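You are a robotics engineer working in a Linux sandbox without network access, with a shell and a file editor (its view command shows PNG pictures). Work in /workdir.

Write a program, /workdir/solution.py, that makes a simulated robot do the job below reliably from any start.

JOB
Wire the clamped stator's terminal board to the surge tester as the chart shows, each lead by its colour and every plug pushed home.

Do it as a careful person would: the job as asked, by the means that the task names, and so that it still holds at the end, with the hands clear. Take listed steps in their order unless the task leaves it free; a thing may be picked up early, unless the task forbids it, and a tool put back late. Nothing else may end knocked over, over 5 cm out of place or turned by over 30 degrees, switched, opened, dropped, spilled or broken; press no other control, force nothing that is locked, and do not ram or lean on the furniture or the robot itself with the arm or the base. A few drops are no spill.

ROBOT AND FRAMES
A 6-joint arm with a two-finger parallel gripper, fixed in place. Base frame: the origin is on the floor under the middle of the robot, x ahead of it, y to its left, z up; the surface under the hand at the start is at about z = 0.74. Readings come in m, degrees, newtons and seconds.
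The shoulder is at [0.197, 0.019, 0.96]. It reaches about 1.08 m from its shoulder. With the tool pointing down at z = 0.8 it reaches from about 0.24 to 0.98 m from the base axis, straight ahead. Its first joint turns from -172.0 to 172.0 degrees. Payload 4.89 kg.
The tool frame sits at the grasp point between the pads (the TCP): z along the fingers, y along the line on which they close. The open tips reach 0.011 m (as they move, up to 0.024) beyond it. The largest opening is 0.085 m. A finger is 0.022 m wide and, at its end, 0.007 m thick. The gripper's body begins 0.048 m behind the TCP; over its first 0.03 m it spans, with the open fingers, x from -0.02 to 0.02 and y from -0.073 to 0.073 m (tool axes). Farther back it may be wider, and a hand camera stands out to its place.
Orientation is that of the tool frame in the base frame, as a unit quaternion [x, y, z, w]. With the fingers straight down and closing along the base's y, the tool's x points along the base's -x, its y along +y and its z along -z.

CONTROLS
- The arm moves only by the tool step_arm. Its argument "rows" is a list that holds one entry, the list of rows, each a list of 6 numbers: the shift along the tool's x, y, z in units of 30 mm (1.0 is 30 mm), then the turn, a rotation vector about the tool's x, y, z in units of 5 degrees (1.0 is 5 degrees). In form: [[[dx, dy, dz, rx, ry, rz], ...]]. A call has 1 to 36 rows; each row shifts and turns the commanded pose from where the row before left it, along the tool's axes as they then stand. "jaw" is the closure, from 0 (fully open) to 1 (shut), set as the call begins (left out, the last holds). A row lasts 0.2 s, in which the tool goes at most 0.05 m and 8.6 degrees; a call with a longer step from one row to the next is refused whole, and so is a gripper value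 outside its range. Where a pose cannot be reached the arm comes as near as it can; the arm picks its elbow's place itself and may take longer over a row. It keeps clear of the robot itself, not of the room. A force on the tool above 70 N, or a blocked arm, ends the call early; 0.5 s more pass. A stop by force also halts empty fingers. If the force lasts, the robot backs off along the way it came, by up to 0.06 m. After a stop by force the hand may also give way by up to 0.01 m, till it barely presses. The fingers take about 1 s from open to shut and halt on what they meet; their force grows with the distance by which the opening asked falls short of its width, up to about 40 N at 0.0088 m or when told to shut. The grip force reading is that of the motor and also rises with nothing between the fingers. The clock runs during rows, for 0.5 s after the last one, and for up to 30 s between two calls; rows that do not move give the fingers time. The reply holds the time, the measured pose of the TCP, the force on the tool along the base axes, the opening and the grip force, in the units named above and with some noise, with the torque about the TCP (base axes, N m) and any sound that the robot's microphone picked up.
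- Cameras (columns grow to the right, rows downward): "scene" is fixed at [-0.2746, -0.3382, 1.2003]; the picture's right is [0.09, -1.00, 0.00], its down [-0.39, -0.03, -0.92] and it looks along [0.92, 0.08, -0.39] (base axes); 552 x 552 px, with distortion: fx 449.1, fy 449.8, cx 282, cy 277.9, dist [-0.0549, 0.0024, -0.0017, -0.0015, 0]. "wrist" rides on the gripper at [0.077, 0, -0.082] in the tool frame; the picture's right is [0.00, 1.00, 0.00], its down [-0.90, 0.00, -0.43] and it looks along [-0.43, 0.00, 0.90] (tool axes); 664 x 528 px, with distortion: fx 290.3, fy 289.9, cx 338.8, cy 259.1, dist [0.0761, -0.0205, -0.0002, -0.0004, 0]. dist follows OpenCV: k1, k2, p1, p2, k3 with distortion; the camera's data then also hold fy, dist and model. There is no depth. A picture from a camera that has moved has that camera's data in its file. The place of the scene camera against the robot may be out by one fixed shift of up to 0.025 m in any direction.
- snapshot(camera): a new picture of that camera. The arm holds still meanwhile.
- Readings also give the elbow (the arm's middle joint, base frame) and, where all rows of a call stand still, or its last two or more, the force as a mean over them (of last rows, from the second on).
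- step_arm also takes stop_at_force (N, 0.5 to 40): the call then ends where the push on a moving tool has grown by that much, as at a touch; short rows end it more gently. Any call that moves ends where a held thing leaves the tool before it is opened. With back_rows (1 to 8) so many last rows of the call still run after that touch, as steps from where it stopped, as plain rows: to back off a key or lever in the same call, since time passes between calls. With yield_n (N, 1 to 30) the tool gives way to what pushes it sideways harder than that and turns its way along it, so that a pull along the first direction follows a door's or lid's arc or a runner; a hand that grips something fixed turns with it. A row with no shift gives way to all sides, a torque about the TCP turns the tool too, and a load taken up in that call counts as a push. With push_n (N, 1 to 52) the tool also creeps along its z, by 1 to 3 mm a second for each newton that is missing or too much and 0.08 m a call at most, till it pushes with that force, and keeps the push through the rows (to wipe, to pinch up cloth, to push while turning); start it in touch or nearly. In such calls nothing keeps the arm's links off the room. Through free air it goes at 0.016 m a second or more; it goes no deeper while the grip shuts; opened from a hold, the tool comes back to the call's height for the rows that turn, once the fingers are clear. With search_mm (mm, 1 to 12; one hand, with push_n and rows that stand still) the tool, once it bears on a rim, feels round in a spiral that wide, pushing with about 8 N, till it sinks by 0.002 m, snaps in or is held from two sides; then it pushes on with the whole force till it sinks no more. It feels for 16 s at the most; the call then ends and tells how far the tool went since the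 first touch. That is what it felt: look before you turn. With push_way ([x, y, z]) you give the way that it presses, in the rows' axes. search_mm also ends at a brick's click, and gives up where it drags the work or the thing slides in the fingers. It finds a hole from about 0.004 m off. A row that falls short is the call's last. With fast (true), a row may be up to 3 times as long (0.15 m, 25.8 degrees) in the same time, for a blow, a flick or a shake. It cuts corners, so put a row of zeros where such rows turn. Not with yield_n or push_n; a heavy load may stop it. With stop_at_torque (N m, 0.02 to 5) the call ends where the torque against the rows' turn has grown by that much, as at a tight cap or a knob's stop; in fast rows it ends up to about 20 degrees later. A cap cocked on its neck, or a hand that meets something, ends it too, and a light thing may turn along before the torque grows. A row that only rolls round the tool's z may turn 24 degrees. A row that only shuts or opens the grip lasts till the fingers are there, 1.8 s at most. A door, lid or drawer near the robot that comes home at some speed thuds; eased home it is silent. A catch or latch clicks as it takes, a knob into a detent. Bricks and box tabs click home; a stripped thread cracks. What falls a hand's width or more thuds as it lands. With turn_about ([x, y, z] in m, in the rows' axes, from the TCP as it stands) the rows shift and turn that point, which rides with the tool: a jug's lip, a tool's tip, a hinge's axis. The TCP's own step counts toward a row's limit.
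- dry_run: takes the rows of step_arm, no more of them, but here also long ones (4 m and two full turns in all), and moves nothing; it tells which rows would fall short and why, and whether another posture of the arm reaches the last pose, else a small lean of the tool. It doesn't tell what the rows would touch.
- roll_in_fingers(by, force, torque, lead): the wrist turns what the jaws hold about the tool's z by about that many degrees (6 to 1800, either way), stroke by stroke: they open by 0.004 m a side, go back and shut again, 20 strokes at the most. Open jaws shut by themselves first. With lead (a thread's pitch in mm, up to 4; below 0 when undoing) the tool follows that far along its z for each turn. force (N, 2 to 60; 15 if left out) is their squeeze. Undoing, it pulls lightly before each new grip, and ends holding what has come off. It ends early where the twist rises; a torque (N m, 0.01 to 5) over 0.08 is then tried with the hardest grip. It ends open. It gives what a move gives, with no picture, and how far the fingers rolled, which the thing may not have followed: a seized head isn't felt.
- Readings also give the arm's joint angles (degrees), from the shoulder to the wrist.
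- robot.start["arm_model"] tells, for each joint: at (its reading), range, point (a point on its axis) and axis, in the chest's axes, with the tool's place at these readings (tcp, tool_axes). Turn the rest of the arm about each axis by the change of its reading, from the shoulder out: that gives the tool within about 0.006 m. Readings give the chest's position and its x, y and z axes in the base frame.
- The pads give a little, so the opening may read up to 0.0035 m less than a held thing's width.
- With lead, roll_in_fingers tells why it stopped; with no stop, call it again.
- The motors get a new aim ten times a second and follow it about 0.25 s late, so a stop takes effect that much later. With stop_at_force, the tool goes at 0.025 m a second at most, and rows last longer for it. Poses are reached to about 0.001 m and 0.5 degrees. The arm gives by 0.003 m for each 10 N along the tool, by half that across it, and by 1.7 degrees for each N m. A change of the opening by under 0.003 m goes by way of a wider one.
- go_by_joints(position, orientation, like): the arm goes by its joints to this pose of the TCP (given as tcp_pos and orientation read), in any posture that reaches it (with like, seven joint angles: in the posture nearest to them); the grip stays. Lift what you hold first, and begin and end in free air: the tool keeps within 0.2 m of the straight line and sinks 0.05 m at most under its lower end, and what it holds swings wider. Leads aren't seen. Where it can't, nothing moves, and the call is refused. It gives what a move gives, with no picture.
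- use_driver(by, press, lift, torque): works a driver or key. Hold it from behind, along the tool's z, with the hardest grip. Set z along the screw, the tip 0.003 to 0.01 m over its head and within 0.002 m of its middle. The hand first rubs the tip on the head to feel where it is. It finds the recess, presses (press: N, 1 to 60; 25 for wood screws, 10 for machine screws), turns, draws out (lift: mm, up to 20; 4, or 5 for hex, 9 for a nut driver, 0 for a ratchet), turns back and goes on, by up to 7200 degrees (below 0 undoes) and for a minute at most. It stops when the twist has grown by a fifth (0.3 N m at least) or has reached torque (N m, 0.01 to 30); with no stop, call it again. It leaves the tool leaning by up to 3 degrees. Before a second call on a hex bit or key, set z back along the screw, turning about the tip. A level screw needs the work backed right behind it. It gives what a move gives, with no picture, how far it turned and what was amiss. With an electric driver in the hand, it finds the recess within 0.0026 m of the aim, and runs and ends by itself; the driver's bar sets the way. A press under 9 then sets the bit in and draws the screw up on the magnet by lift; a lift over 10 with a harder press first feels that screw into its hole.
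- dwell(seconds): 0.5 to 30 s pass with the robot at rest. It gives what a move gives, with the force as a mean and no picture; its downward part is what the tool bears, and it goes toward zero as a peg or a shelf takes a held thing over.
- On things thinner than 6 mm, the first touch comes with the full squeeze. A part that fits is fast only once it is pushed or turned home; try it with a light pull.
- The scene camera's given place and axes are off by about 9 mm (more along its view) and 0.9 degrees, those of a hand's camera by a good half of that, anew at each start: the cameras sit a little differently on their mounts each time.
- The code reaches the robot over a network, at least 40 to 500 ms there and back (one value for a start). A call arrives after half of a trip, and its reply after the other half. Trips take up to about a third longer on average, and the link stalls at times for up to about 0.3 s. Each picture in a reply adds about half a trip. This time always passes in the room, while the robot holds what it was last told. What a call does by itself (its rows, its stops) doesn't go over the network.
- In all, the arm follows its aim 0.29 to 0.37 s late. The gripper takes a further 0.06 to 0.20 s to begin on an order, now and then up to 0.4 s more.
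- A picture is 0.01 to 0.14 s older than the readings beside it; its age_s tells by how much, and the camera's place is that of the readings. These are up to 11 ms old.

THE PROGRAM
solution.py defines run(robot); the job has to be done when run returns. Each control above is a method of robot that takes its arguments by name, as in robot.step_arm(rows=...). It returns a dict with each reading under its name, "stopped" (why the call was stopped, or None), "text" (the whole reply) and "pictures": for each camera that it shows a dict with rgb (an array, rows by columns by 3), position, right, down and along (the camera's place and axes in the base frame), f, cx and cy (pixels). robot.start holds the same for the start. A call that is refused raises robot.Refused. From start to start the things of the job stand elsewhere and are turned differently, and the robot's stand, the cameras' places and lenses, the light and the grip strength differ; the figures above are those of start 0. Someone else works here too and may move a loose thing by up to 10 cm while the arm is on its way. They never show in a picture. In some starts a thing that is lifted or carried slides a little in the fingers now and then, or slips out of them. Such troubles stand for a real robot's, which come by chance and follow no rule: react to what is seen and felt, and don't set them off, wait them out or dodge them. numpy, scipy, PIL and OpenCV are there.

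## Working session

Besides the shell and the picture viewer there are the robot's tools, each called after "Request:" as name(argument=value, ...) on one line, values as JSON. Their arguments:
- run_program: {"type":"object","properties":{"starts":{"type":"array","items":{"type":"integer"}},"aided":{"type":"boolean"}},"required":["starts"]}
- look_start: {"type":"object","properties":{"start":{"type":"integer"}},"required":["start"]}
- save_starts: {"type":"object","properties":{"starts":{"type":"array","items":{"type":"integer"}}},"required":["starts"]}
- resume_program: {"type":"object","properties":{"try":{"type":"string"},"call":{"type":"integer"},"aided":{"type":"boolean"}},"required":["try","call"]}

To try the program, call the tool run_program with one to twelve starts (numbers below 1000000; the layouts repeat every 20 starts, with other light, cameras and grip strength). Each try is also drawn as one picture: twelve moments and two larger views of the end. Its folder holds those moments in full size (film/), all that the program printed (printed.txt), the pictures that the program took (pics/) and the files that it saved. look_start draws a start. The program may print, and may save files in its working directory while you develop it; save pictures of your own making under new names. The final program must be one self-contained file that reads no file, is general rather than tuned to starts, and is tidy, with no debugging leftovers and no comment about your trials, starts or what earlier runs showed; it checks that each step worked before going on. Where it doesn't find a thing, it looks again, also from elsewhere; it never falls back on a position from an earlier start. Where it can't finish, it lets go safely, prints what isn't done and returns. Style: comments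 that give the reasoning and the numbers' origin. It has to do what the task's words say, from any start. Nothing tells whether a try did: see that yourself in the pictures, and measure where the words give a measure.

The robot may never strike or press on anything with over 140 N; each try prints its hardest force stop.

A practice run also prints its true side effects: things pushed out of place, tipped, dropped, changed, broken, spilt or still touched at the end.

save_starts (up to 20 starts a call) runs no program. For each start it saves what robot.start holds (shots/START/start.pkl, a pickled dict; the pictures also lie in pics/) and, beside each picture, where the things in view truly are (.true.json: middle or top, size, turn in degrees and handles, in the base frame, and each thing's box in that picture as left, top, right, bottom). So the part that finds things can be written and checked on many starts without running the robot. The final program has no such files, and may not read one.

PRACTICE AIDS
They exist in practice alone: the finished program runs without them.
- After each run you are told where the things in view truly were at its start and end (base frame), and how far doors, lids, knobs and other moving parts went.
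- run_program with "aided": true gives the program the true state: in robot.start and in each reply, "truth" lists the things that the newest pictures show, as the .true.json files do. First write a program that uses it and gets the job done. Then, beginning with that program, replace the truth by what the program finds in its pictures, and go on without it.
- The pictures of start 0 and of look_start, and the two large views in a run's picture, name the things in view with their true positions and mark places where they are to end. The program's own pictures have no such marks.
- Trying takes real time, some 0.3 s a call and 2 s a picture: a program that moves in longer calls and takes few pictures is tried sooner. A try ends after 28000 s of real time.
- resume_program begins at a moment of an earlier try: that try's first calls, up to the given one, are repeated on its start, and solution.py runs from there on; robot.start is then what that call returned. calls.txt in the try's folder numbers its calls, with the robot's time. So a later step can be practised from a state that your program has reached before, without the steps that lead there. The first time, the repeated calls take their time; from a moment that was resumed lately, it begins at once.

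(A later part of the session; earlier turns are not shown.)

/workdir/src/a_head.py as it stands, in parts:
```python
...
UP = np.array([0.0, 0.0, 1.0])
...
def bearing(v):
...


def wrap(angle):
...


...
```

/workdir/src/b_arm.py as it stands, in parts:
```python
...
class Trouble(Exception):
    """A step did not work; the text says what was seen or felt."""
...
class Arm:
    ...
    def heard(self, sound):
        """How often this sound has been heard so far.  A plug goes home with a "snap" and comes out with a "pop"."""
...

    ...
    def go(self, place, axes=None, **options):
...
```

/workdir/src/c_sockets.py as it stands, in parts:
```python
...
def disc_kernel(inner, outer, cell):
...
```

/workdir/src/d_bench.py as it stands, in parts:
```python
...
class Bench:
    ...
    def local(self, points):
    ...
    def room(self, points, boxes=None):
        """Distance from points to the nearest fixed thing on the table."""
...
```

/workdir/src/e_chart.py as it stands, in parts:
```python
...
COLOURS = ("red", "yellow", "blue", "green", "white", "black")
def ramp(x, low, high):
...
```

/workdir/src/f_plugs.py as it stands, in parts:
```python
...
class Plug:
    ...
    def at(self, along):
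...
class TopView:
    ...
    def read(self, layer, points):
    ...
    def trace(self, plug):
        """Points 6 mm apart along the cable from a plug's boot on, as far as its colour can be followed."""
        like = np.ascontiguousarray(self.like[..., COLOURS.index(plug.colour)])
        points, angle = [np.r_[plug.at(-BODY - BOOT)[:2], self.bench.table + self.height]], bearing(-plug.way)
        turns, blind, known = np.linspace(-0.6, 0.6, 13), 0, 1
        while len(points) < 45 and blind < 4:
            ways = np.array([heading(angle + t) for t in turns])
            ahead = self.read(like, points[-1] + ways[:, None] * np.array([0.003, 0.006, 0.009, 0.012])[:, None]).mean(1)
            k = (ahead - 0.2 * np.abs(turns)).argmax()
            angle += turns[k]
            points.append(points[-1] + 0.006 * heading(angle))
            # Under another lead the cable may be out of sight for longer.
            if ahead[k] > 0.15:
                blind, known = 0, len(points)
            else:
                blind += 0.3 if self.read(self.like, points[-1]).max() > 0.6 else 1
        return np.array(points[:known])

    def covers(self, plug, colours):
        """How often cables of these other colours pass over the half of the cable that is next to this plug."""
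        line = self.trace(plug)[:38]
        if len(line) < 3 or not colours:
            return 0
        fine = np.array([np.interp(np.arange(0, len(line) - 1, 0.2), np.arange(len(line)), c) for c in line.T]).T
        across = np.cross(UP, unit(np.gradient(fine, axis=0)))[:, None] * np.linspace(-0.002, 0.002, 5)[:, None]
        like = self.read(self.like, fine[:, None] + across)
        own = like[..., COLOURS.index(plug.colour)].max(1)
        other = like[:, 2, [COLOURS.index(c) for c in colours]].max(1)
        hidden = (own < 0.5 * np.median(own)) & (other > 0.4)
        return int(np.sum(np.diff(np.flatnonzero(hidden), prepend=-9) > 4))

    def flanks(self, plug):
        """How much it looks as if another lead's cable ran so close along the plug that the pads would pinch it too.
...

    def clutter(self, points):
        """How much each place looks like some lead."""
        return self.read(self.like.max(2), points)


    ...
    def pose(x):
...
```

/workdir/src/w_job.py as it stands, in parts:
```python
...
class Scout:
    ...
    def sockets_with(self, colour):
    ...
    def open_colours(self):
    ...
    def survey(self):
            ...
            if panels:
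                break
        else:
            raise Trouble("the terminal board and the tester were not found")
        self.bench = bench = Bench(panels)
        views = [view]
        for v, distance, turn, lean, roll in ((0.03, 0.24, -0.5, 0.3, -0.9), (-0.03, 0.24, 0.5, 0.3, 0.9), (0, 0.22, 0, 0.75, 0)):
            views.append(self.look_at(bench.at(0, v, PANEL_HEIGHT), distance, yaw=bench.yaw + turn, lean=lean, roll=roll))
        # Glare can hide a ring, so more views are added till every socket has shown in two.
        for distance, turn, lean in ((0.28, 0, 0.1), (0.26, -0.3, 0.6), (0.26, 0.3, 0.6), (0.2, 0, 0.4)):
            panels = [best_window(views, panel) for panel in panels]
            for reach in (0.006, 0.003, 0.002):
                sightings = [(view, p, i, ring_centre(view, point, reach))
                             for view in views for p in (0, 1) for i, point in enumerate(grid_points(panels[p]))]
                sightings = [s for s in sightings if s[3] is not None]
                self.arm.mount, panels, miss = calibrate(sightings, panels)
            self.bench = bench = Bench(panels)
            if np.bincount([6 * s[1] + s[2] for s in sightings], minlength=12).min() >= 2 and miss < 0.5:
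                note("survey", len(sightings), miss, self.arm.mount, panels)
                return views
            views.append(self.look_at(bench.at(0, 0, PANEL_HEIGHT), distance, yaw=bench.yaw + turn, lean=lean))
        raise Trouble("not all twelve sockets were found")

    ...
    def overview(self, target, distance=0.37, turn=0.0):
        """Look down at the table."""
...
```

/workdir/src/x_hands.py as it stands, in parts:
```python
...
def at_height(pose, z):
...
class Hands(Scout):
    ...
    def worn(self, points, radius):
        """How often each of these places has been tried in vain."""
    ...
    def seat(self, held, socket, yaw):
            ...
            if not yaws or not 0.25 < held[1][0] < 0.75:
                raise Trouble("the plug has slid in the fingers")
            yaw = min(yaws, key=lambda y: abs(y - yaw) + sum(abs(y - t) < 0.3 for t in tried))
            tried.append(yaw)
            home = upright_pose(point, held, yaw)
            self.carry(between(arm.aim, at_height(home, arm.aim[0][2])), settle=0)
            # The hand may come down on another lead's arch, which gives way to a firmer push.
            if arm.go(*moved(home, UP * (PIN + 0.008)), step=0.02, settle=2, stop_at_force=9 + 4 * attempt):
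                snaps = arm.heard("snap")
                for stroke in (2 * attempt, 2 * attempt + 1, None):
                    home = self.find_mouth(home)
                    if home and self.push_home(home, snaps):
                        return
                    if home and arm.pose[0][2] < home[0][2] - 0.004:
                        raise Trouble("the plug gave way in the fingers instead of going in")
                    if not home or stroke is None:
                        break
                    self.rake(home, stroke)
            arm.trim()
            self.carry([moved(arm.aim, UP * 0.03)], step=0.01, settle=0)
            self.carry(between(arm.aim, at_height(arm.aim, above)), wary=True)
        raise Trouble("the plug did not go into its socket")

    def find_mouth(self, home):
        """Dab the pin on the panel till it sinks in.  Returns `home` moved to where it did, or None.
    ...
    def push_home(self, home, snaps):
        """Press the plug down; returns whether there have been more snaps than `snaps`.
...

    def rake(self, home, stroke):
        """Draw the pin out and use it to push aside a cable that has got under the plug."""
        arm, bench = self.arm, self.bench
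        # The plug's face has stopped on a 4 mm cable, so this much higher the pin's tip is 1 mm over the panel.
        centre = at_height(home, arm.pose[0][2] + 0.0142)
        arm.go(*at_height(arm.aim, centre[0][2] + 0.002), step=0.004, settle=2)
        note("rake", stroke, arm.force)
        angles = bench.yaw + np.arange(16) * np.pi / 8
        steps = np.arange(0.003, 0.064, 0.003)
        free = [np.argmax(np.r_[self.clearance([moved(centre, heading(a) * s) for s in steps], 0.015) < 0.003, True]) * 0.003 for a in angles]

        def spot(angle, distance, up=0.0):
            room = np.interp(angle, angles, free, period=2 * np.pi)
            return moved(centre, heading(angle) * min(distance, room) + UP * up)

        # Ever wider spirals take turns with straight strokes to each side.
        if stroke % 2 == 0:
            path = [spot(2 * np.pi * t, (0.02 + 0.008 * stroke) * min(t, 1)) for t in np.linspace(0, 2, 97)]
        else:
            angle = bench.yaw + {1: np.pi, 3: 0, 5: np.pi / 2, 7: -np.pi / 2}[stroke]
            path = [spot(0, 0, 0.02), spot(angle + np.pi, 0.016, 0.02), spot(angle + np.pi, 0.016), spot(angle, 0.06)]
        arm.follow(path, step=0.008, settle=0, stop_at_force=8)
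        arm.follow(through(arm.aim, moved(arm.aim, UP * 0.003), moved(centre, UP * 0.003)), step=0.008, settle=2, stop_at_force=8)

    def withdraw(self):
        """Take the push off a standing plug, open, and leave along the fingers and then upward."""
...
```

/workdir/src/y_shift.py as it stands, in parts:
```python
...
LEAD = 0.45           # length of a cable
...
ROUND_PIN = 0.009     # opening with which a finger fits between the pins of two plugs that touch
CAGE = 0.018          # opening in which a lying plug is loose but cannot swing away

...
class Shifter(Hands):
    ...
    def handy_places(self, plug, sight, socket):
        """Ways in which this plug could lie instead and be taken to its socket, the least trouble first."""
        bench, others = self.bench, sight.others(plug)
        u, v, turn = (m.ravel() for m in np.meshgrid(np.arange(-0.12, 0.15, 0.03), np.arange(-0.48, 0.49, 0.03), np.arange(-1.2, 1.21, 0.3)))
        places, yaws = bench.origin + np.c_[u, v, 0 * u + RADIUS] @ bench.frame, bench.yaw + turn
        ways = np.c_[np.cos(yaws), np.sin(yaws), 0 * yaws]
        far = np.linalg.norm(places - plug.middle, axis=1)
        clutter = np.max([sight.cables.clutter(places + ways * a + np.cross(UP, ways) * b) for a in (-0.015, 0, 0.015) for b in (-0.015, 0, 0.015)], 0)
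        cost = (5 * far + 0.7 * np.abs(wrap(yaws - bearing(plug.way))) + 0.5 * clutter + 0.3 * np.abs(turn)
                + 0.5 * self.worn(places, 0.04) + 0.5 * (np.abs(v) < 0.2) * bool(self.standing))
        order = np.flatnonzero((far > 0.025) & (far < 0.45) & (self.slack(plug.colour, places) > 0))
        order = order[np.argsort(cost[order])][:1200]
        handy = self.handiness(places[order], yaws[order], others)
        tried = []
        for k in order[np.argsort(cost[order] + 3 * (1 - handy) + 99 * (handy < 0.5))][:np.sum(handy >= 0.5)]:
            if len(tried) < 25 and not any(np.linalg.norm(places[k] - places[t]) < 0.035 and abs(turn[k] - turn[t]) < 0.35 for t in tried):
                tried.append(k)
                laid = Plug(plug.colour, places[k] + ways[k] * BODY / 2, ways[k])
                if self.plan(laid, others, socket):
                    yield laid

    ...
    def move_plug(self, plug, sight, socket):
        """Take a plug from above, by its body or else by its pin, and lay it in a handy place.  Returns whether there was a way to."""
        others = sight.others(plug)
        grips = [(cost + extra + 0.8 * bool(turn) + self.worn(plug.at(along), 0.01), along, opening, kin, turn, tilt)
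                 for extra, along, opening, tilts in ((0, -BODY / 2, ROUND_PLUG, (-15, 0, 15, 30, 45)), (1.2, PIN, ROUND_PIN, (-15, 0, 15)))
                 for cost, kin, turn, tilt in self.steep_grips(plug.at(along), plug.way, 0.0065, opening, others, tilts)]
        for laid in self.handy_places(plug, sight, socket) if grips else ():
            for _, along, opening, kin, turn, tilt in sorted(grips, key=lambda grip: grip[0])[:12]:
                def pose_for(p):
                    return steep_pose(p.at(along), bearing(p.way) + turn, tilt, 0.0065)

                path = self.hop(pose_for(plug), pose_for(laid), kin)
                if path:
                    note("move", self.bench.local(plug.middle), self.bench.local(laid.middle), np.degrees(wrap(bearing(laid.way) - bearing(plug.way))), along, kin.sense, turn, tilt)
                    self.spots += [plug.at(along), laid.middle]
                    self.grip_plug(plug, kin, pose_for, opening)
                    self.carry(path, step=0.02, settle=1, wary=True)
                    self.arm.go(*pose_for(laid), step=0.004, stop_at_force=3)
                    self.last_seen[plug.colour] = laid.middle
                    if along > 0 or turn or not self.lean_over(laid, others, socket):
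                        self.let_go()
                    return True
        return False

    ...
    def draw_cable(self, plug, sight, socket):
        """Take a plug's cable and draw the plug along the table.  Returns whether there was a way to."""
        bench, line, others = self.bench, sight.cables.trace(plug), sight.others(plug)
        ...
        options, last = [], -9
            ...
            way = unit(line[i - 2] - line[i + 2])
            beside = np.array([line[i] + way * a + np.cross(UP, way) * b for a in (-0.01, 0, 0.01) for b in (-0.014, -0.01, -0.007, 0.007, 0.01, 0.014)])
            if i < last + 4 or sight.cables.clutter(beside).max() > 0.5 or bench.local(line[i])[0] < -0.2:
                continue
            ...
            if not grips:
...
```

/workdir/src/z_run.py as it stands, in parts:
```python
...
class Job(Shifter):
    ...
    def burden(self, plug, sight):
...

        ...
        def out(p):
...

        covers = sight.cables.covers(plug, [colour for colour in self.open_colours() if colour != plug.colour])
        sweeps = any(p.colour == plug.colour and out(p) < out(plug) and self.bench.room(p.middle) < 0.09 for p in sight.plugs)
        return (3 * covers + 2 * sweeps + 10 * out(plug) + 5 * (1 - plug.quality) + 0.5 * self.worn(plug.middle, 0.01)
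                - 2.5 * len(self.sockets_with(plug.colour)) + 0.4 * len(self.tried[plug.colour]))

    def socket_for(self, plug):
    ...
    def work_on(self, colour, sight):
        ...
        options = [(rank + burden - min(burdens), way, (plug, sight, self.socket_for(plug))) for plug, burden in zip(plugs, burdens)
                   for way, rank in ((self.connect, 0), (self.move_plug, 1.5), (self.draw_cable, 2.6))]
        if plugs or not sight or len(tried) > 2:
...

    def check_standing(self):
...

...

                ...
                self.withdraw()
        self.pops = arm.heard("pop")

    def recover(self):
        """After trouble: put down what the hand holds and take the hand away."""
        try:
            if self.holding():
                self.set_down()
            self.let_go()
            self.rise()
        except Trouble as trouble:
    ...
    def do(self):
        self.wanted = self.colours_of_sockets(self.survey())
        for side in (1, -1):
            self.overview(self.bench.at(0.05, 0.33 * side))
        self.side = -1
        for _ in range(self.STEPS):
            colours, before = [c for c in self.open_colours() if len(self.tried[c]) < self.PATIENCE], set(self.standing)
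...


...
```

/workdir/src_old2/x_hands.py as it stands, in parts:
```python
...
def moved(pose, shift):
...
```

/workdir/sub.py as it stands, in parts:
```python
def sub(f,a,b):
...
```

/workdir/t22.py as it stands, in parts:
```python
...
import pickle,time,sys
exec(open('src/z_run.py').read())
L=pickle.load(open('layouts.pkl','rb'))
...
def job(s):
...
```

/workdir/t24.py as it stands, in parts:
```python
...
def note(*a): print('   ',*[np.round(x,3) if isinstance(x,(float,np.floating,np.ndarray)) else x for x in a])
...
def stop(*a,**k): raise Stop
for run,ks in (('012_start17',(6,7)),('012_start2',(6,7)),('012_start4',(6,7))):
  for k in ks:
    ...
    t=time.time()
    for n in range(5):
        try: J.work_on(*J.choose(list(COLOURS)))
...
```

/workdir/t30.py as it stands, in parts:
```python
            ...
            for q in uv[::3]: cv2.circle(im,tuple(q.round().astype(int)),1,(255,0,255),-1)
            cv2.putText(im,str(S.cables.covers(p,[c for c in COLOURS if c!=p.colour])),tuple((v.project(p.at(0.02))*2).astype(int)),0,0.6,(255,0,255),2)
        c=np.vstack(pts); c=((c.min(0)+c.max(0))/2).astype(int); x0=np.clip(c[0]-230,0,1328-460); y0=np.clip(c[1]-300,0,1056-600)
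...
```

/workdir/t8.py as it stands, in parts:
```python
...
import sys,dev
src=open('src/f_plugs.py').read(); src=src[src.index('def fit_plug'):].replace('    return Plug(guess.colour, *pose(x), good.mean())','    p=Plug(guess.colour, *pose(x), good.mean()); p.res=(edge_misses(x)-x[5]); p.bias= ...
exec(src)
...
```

```bash
cd /workdir; python3 - <<'E'
from sub import sub
# survey
sub('w_job.py','''        # Glare can hide a ring, so more views are added till every socket has shown in two.
''','''        # Glare can hide a ring and the white one may not show at all; five of a panel's six pin its grid down.
''')
sub('w_job.py','''            if np.bincount([6 * s[1] + s[2] for s in sightings], minlength=12).min() >= 2 and miss < 0.5:''',
'''            twice = np.bincount([6 * s[1] + s[2] for s in sightings], minlength=12) >= 2
            if min(twice[:6].sum(), twice[6:].sum()) >= 5 and miss < 0.5:''')
sub('w_job.py','"not all twelve sockets were found"','"the sockets could not be made out"')
# covers and clutter
sub('f_plugs.py','''    def covers(self, plug, colours):
        """How often cables of these other colours pass over the half of the cable that is next to this plug."""
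        line = self.trace(plug)[:38]
''','''    def covers(self, plug, colours, length):
        """How often leads of these other colours pass over the cable, from this plug on for that length."""
        line = self.trace(plug)[:int(length / 0.006)]
''')
sub('f_plugs.py','while len(points) < 45 and blind < 4','while len(points) < 55 and blind < 4')
sub('f_plugs.py','''    def clutter(self, points):
        """How much each place looks like some lead."""
        return self.read(self.like.max(2), points)
''','''    def clutter(self, points, radius, but=None):
        """How surely some lead, other than of the colour `but`, lies within the radius of each place."""
        like = self.like[..., [colour != but for colour in COLOURS]].max(2)
        return ramp(self.read(cv2.dilate(like, (disc_kernel(0, radius, self.CELL) > 0).astype(np.uint8)), points), 0.35, 0.75)
''')
sub('y_shift.py','''        clutter = np.max([sight.cables.clutter(places + ways * a + np.cross(UP, ways) * b) for a in (-0.015, 0, 0.015) for b in (-0.015, 0, 0.015)], 0)
        cost = (5 * far + 0.7 * np.abs(wrap(yaws - bearing(plug.way))) + 0.5 * clutter + 0.3 * np.abs(turn)
                + 0.5 * self.worn(places, 0.04) + 0.5 * (np.abs(v) < 0.2) * bool(self.standing))
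''','''        clutter = sight.cables.clutter(places + ways * np.array([-0.015, 0.005])[:, None, None], 0.018, plug.colour).max(0)
        # Wired leads hang in front of the panels, and a lead that is loose at both ends could slide over the table's edge.
        cost = (5 * far + 0.7 * np.abs(wrap(yaws - bearing(plug.way))) + 1.5 * clutter + 0.3 * np.abs(turn) + 0.5 * self.worn(places, 0.04)
                + 0.5 * (np.abs(v) < 0.2) * bool(self.standing) + 8 * np.maximum(-u, 0) * (not self.sockets_with(plug.colour)))
''')
sub('y_shift.py','''            beside = np.array([line[i] + way * a + np.cross(UP, way) * b for a in (-0.01, 0, 0.01) for b in (-0.014, -0.01, -0.007, 0.007, 0.01, 0.014)])
            if i < last + 4 or sight.cables.clutter(beside).max() > 0.5 or bench.local(line[i])[0] < -0.2:''',
'''            beside = np.array([line[i] + way * a + np.cross(UP, way) * b for a in (-0.01, 0, 0.01) for b in (-0.0105, 0.0105)])
            if i < last + 4 or bench.local(line[i])[0] < -0.2 or sight.cables.clutter(beside, 0.0035).max() > 0.5:''')
# shallow steep grips
sub('y_shift.py','''CAGE = 0.018 ''','''SHALLOW = 0.004       # finger tips this far below a plug's axis pass over a cable that lies beside it
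CAGE = 0.018 ''')
sub('y_shift.py','plug.way, 0.0065, opening','plug.way, SHALLOW, opening')
sub('y_shift.py','bearing(p.way) + turn, tilt, 0.0065)','bearing(p.way) + turn, tilt, SHALLOW)')
# order
sub('z_run.py','''        covers = sight.cables.covers(plug, [colour for colour in self.open_colours() if colour != plug.colour])
        sweeps = any(p.colour == plug.colour and out(p) < out(plug) and self.bench.room(p.middle) < 0.09 for p in sight.plugs)
        return (3 * covers + 2 * sweeps + 10 * out(plug) + 5 * (1 - plug.quality) + 0.5 * self.worn(plug.middle, 0.01)
                - 2.5 * len(self.sockets_with(plug.colour)) + 0.4 * len(self.tried[plug.colour]))
''','''        def covers(p):
            return np.sqrt(sight.cables.covers(p, [c for c in self.open_colours() if c != p.colour], LEAD * (0.7 if begun else 0.52)))

        begun, twins = len(self.sockets_with(plug.colour)), [p for p in sight.plugs if p.colour == plug.colour and p is not plug]
        sweeps = any(out(twin) < out(plug) and self.bench.room(twin.middle) < 0.09 for twin in twins)
        return (6 * covers(plug) + 3 * sum(map(covers, twins)) + 2 * sweeps + 10 * out(plug) + 5 * (1 - plug.quality)
                + 0.5 * self.worn(plug.middle, 0.01) - 2.5 * begun + 0.4 * len(self.tried[plug.colour]))
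''')
sub('z_run.py','''                   for way, rank in ((self.connect, 0), (self.move_plug, 1.5), (self.draw_cable, 2.6))]''',
'''                   for way, rank in ((self.connect, 3.6 * (sight.cables.flanks(plug) > 0.5)), (self.move_plug, 1.5), (self.draw_cable, 2.6))]''')
sub('z_run.py','''        for side in (1, -1):
            self.overview(self.bench.at(0.05, 0.33 * side))
        self.side = -1
''','''        # The side far from the shoulder is cleared first, since a lead from the cramped side may have to be laid out there.
        self.side = np.sign(self.bench.local(self.base)[1]) * -1
        for side in (-self.side, self.side):
            self.overview(self.bench.at(0.05, 0.33 * side))
''')
# spring-back check
sub('x_hands.py','''                snaps = arm.heard("snap")
                for stroke in (2 * attempt, 2 * attempt + 1, None):
                    home = self.find_mouth(home)
                    if home and self.push_home(home, snaps):
                        return
                    if home and arm.pose[0][2] < home[0][2] - 0.004:
                        raise Trouble("the plug gave way in the fingers instead of going in")
                    if not home or stroke is None:
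                        break
                    self.rake(home, stroke)
''','''                for stroke in (2 * attempt, 2 * attempt + 1, None):
                    snaps = arm.heard("snap")
                    home = self.find_mouth(home)
                    if not home:
                        break
                    snapped, lowest = self.push_home(home, snaps), arm.pose[0][2]
                    if snapped and self.sits_flat():
                        return
                    self.draw_out(0.017)
                    if not snapped and lowest < home[0][2] - 0.004:
                        raise Trouble("the plug gave way in the fingers instead of going in")
                    if stroke is not None:
                        # The plug's face has stopped on a squeezed cable; this much higher the pin's tip is 1 mm over the panel.
                        self.rake(at_height(home, lowest + 0.0142 + 0.0006 * snapped), stroke)
''')
sub('x_hands.py','''    def rake(self, home, stroke):
        """Draw the pin out and use it to push aside a cable that has got under the plug."""
        arm, bench = self.arm, self.bench
        # The plug's face has stopped on a 4 mm cable, so this much higher the pin's tip is 1 mm over the panel.
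        centre = at_height(home, arm.pose[0][2] + 0.0142)
        arm.go(*at_height(arm.aim, centre[0][2] + 0.002), step=0.004, settle=2)
        note("rake", stroke, arm.force)
''','''    def sits_flat(self):
        """Take the push off a plug that has snapped.  On the panel it rises by 0.2 mm at most, on a cable by 0.5 mm or more."""
        arm, pressed = self.arm, self.arm.pose[0][2]
        arm.go(*arm.pose, settle=2)
        if arm.force[2] > 0:
            arm.go(*moved(arm.aim, UP * 0.0003 * (arm.force[2] + 1)), settle=2)
        note("flat", (arm.pose[0][2] - pressed) * 1000, arm.force)
        return arm.pose[0][2] - pressed < 0.00035

    def draw_out(self, height):
        """Lift the held plug out of its socket.  Returns whether it was heard to pop."""
        arm, pops = self.arm, self.arm.heard("pop")
        arm.go(*at_height(arm.aim, arm.pose[0][2] + height), step=0.004, settle=2)
        self.pops += arm.heard("pop") > pops
        return arm.heard("pop") > pops

    def rake(self, centre, stroke):
        """Use the pin, which is just over the panel at the pose `centre`, to push aside a cable that has got under the plug."""
        arm, bench = self.arm, self.bench
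        note("rake", stroke, arm.force)
''')
sub('y_shift.py','''        pops = arm.heard("pop")
        arm.go(*moved(arm.aim, UP * 0.03), step=0.004)
        if arm.heard("pop") > pops:
            self.pops += 1
            del self.standing[mates[0]]
        if mates[0] in self.standing:
            self.withdraw()
            raise Trouble("the standing plug did not come out")
''','''        if not self.draw_out(0.03):
            self.withdraw()
            raise Trouble("the standing plug did not come out")
        del self.standing[mates[0]]
''')
E
sed -i "s/S.cables.covers(p,\[c for c in COLOURS if c!=p.colour\])/S.cables.covers(p,[c for c in COLOURS if c!=p.colour],0.234)/" t30.py
./build.sh; python3 -c "
from t22 import *
for s in range(20):
    J=job(s); print(s,J.bench.local(J.base)[:2].round(2),end='; ')
"; sed -i "s/(('012_start17',(6,7)),('012_start2',(6,7)),('012_start4',(6,7)))/(('015_start8',(20,)),('015_start15',(14,)),('015_start14',(70,)))/; s/range(5)/range(2)/" t24.py; python3 t24.py
```

```text
0 [-0.59 -0.21]; 1 [-0.54 -0.34]; 2 [-0.56 -0.22]; 3 [-0.56 -0.2 ]; 4 [-0.55 -0.28]; 5 [-0.6  -0.24]; 6 [-0.54 -0.16]; 7 [-0.49 -0.27]; 8 [-0.52 -0.26]; 9 [-0.45 -0.14]; 10 [-0.45 -0.24]; 11 [-0.5  -0.25]; 12 [-0.52 -0.21]; 13 [-0.38 -0.19]; 14 [-0.38 -0.38]; 15 [-0.55 -0.34]; 16 [-0.56  0.  ]; 17 [-0.44 -0.24]; 18 [-0.44 -0.2 ]; 19 [-0.55 -0.28];     seen gre 0.82 4.4, bla 1.00 6.3, bla 1.00 9.6, []
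    == green 11 move_plug 1 0
    move [ 0.011 -0.35   0.007] [-0.    -0.39   0.007] -2.589 -0.016 -1 0 0.262
015_start8 20 t 22.9
    seen gre 0.82 5.3, bla 1.00 6.3, bla 1.00 9.6, []
    == green 11 move_plug 1 1
    move [ 0.011 -0.35   0.007] [ 0.06  -0.39   0.007] -2.589 -0.016 -1 0 0.262
015_start8 20 t 43.9
    seen yel 1.00 2.8, gre 1.00 3.2, gre 1.00 3.5, bla 1.00 4.6, bla 1.00 4.2, []
    == yellow 7 move_plug 1 0
    move [ 0.026 -0.28   0.007] [ 0.06  -0.27   0.007] 1.361 -0.016 -1 0 0.262
015_start15 14 t 8.3
    seen yel 1.00 3.7, gre 1.00 3.2, gre 1.00 3.5, bla 1.00 4.6, bla 1.00 4.2, []
    == green 11 connect 2 0
    plan -1 30.0 -50.0 [ 0.115 -0.326  0.007]
015_start15 14 t 15.2
    seen red 1.00 9.1, red 0.97 14.0, blu 0.94 14.1, blu 0.94 15.2, whi 0.94 21.0, whi 0.97 19.3, bla 0.91 3.7, []
    == black 1 connect 1 0
    plan -1 30.0 50.0 [0.013 0.331 0.008]
015_start14 70 t 7.9
    seen red 1.00 9.1, red 0.97 14.0, blu 0.94 14.1, blu 0.94 15.2, whi 0.94 21.0, whi 0.94 19.5, bla 0.91 4.6, []
    == black 1 connect 1 1
    plan -1 30.0 50.0 [0.013 0.332 0.008]
015_start14 70 t 26.6
```

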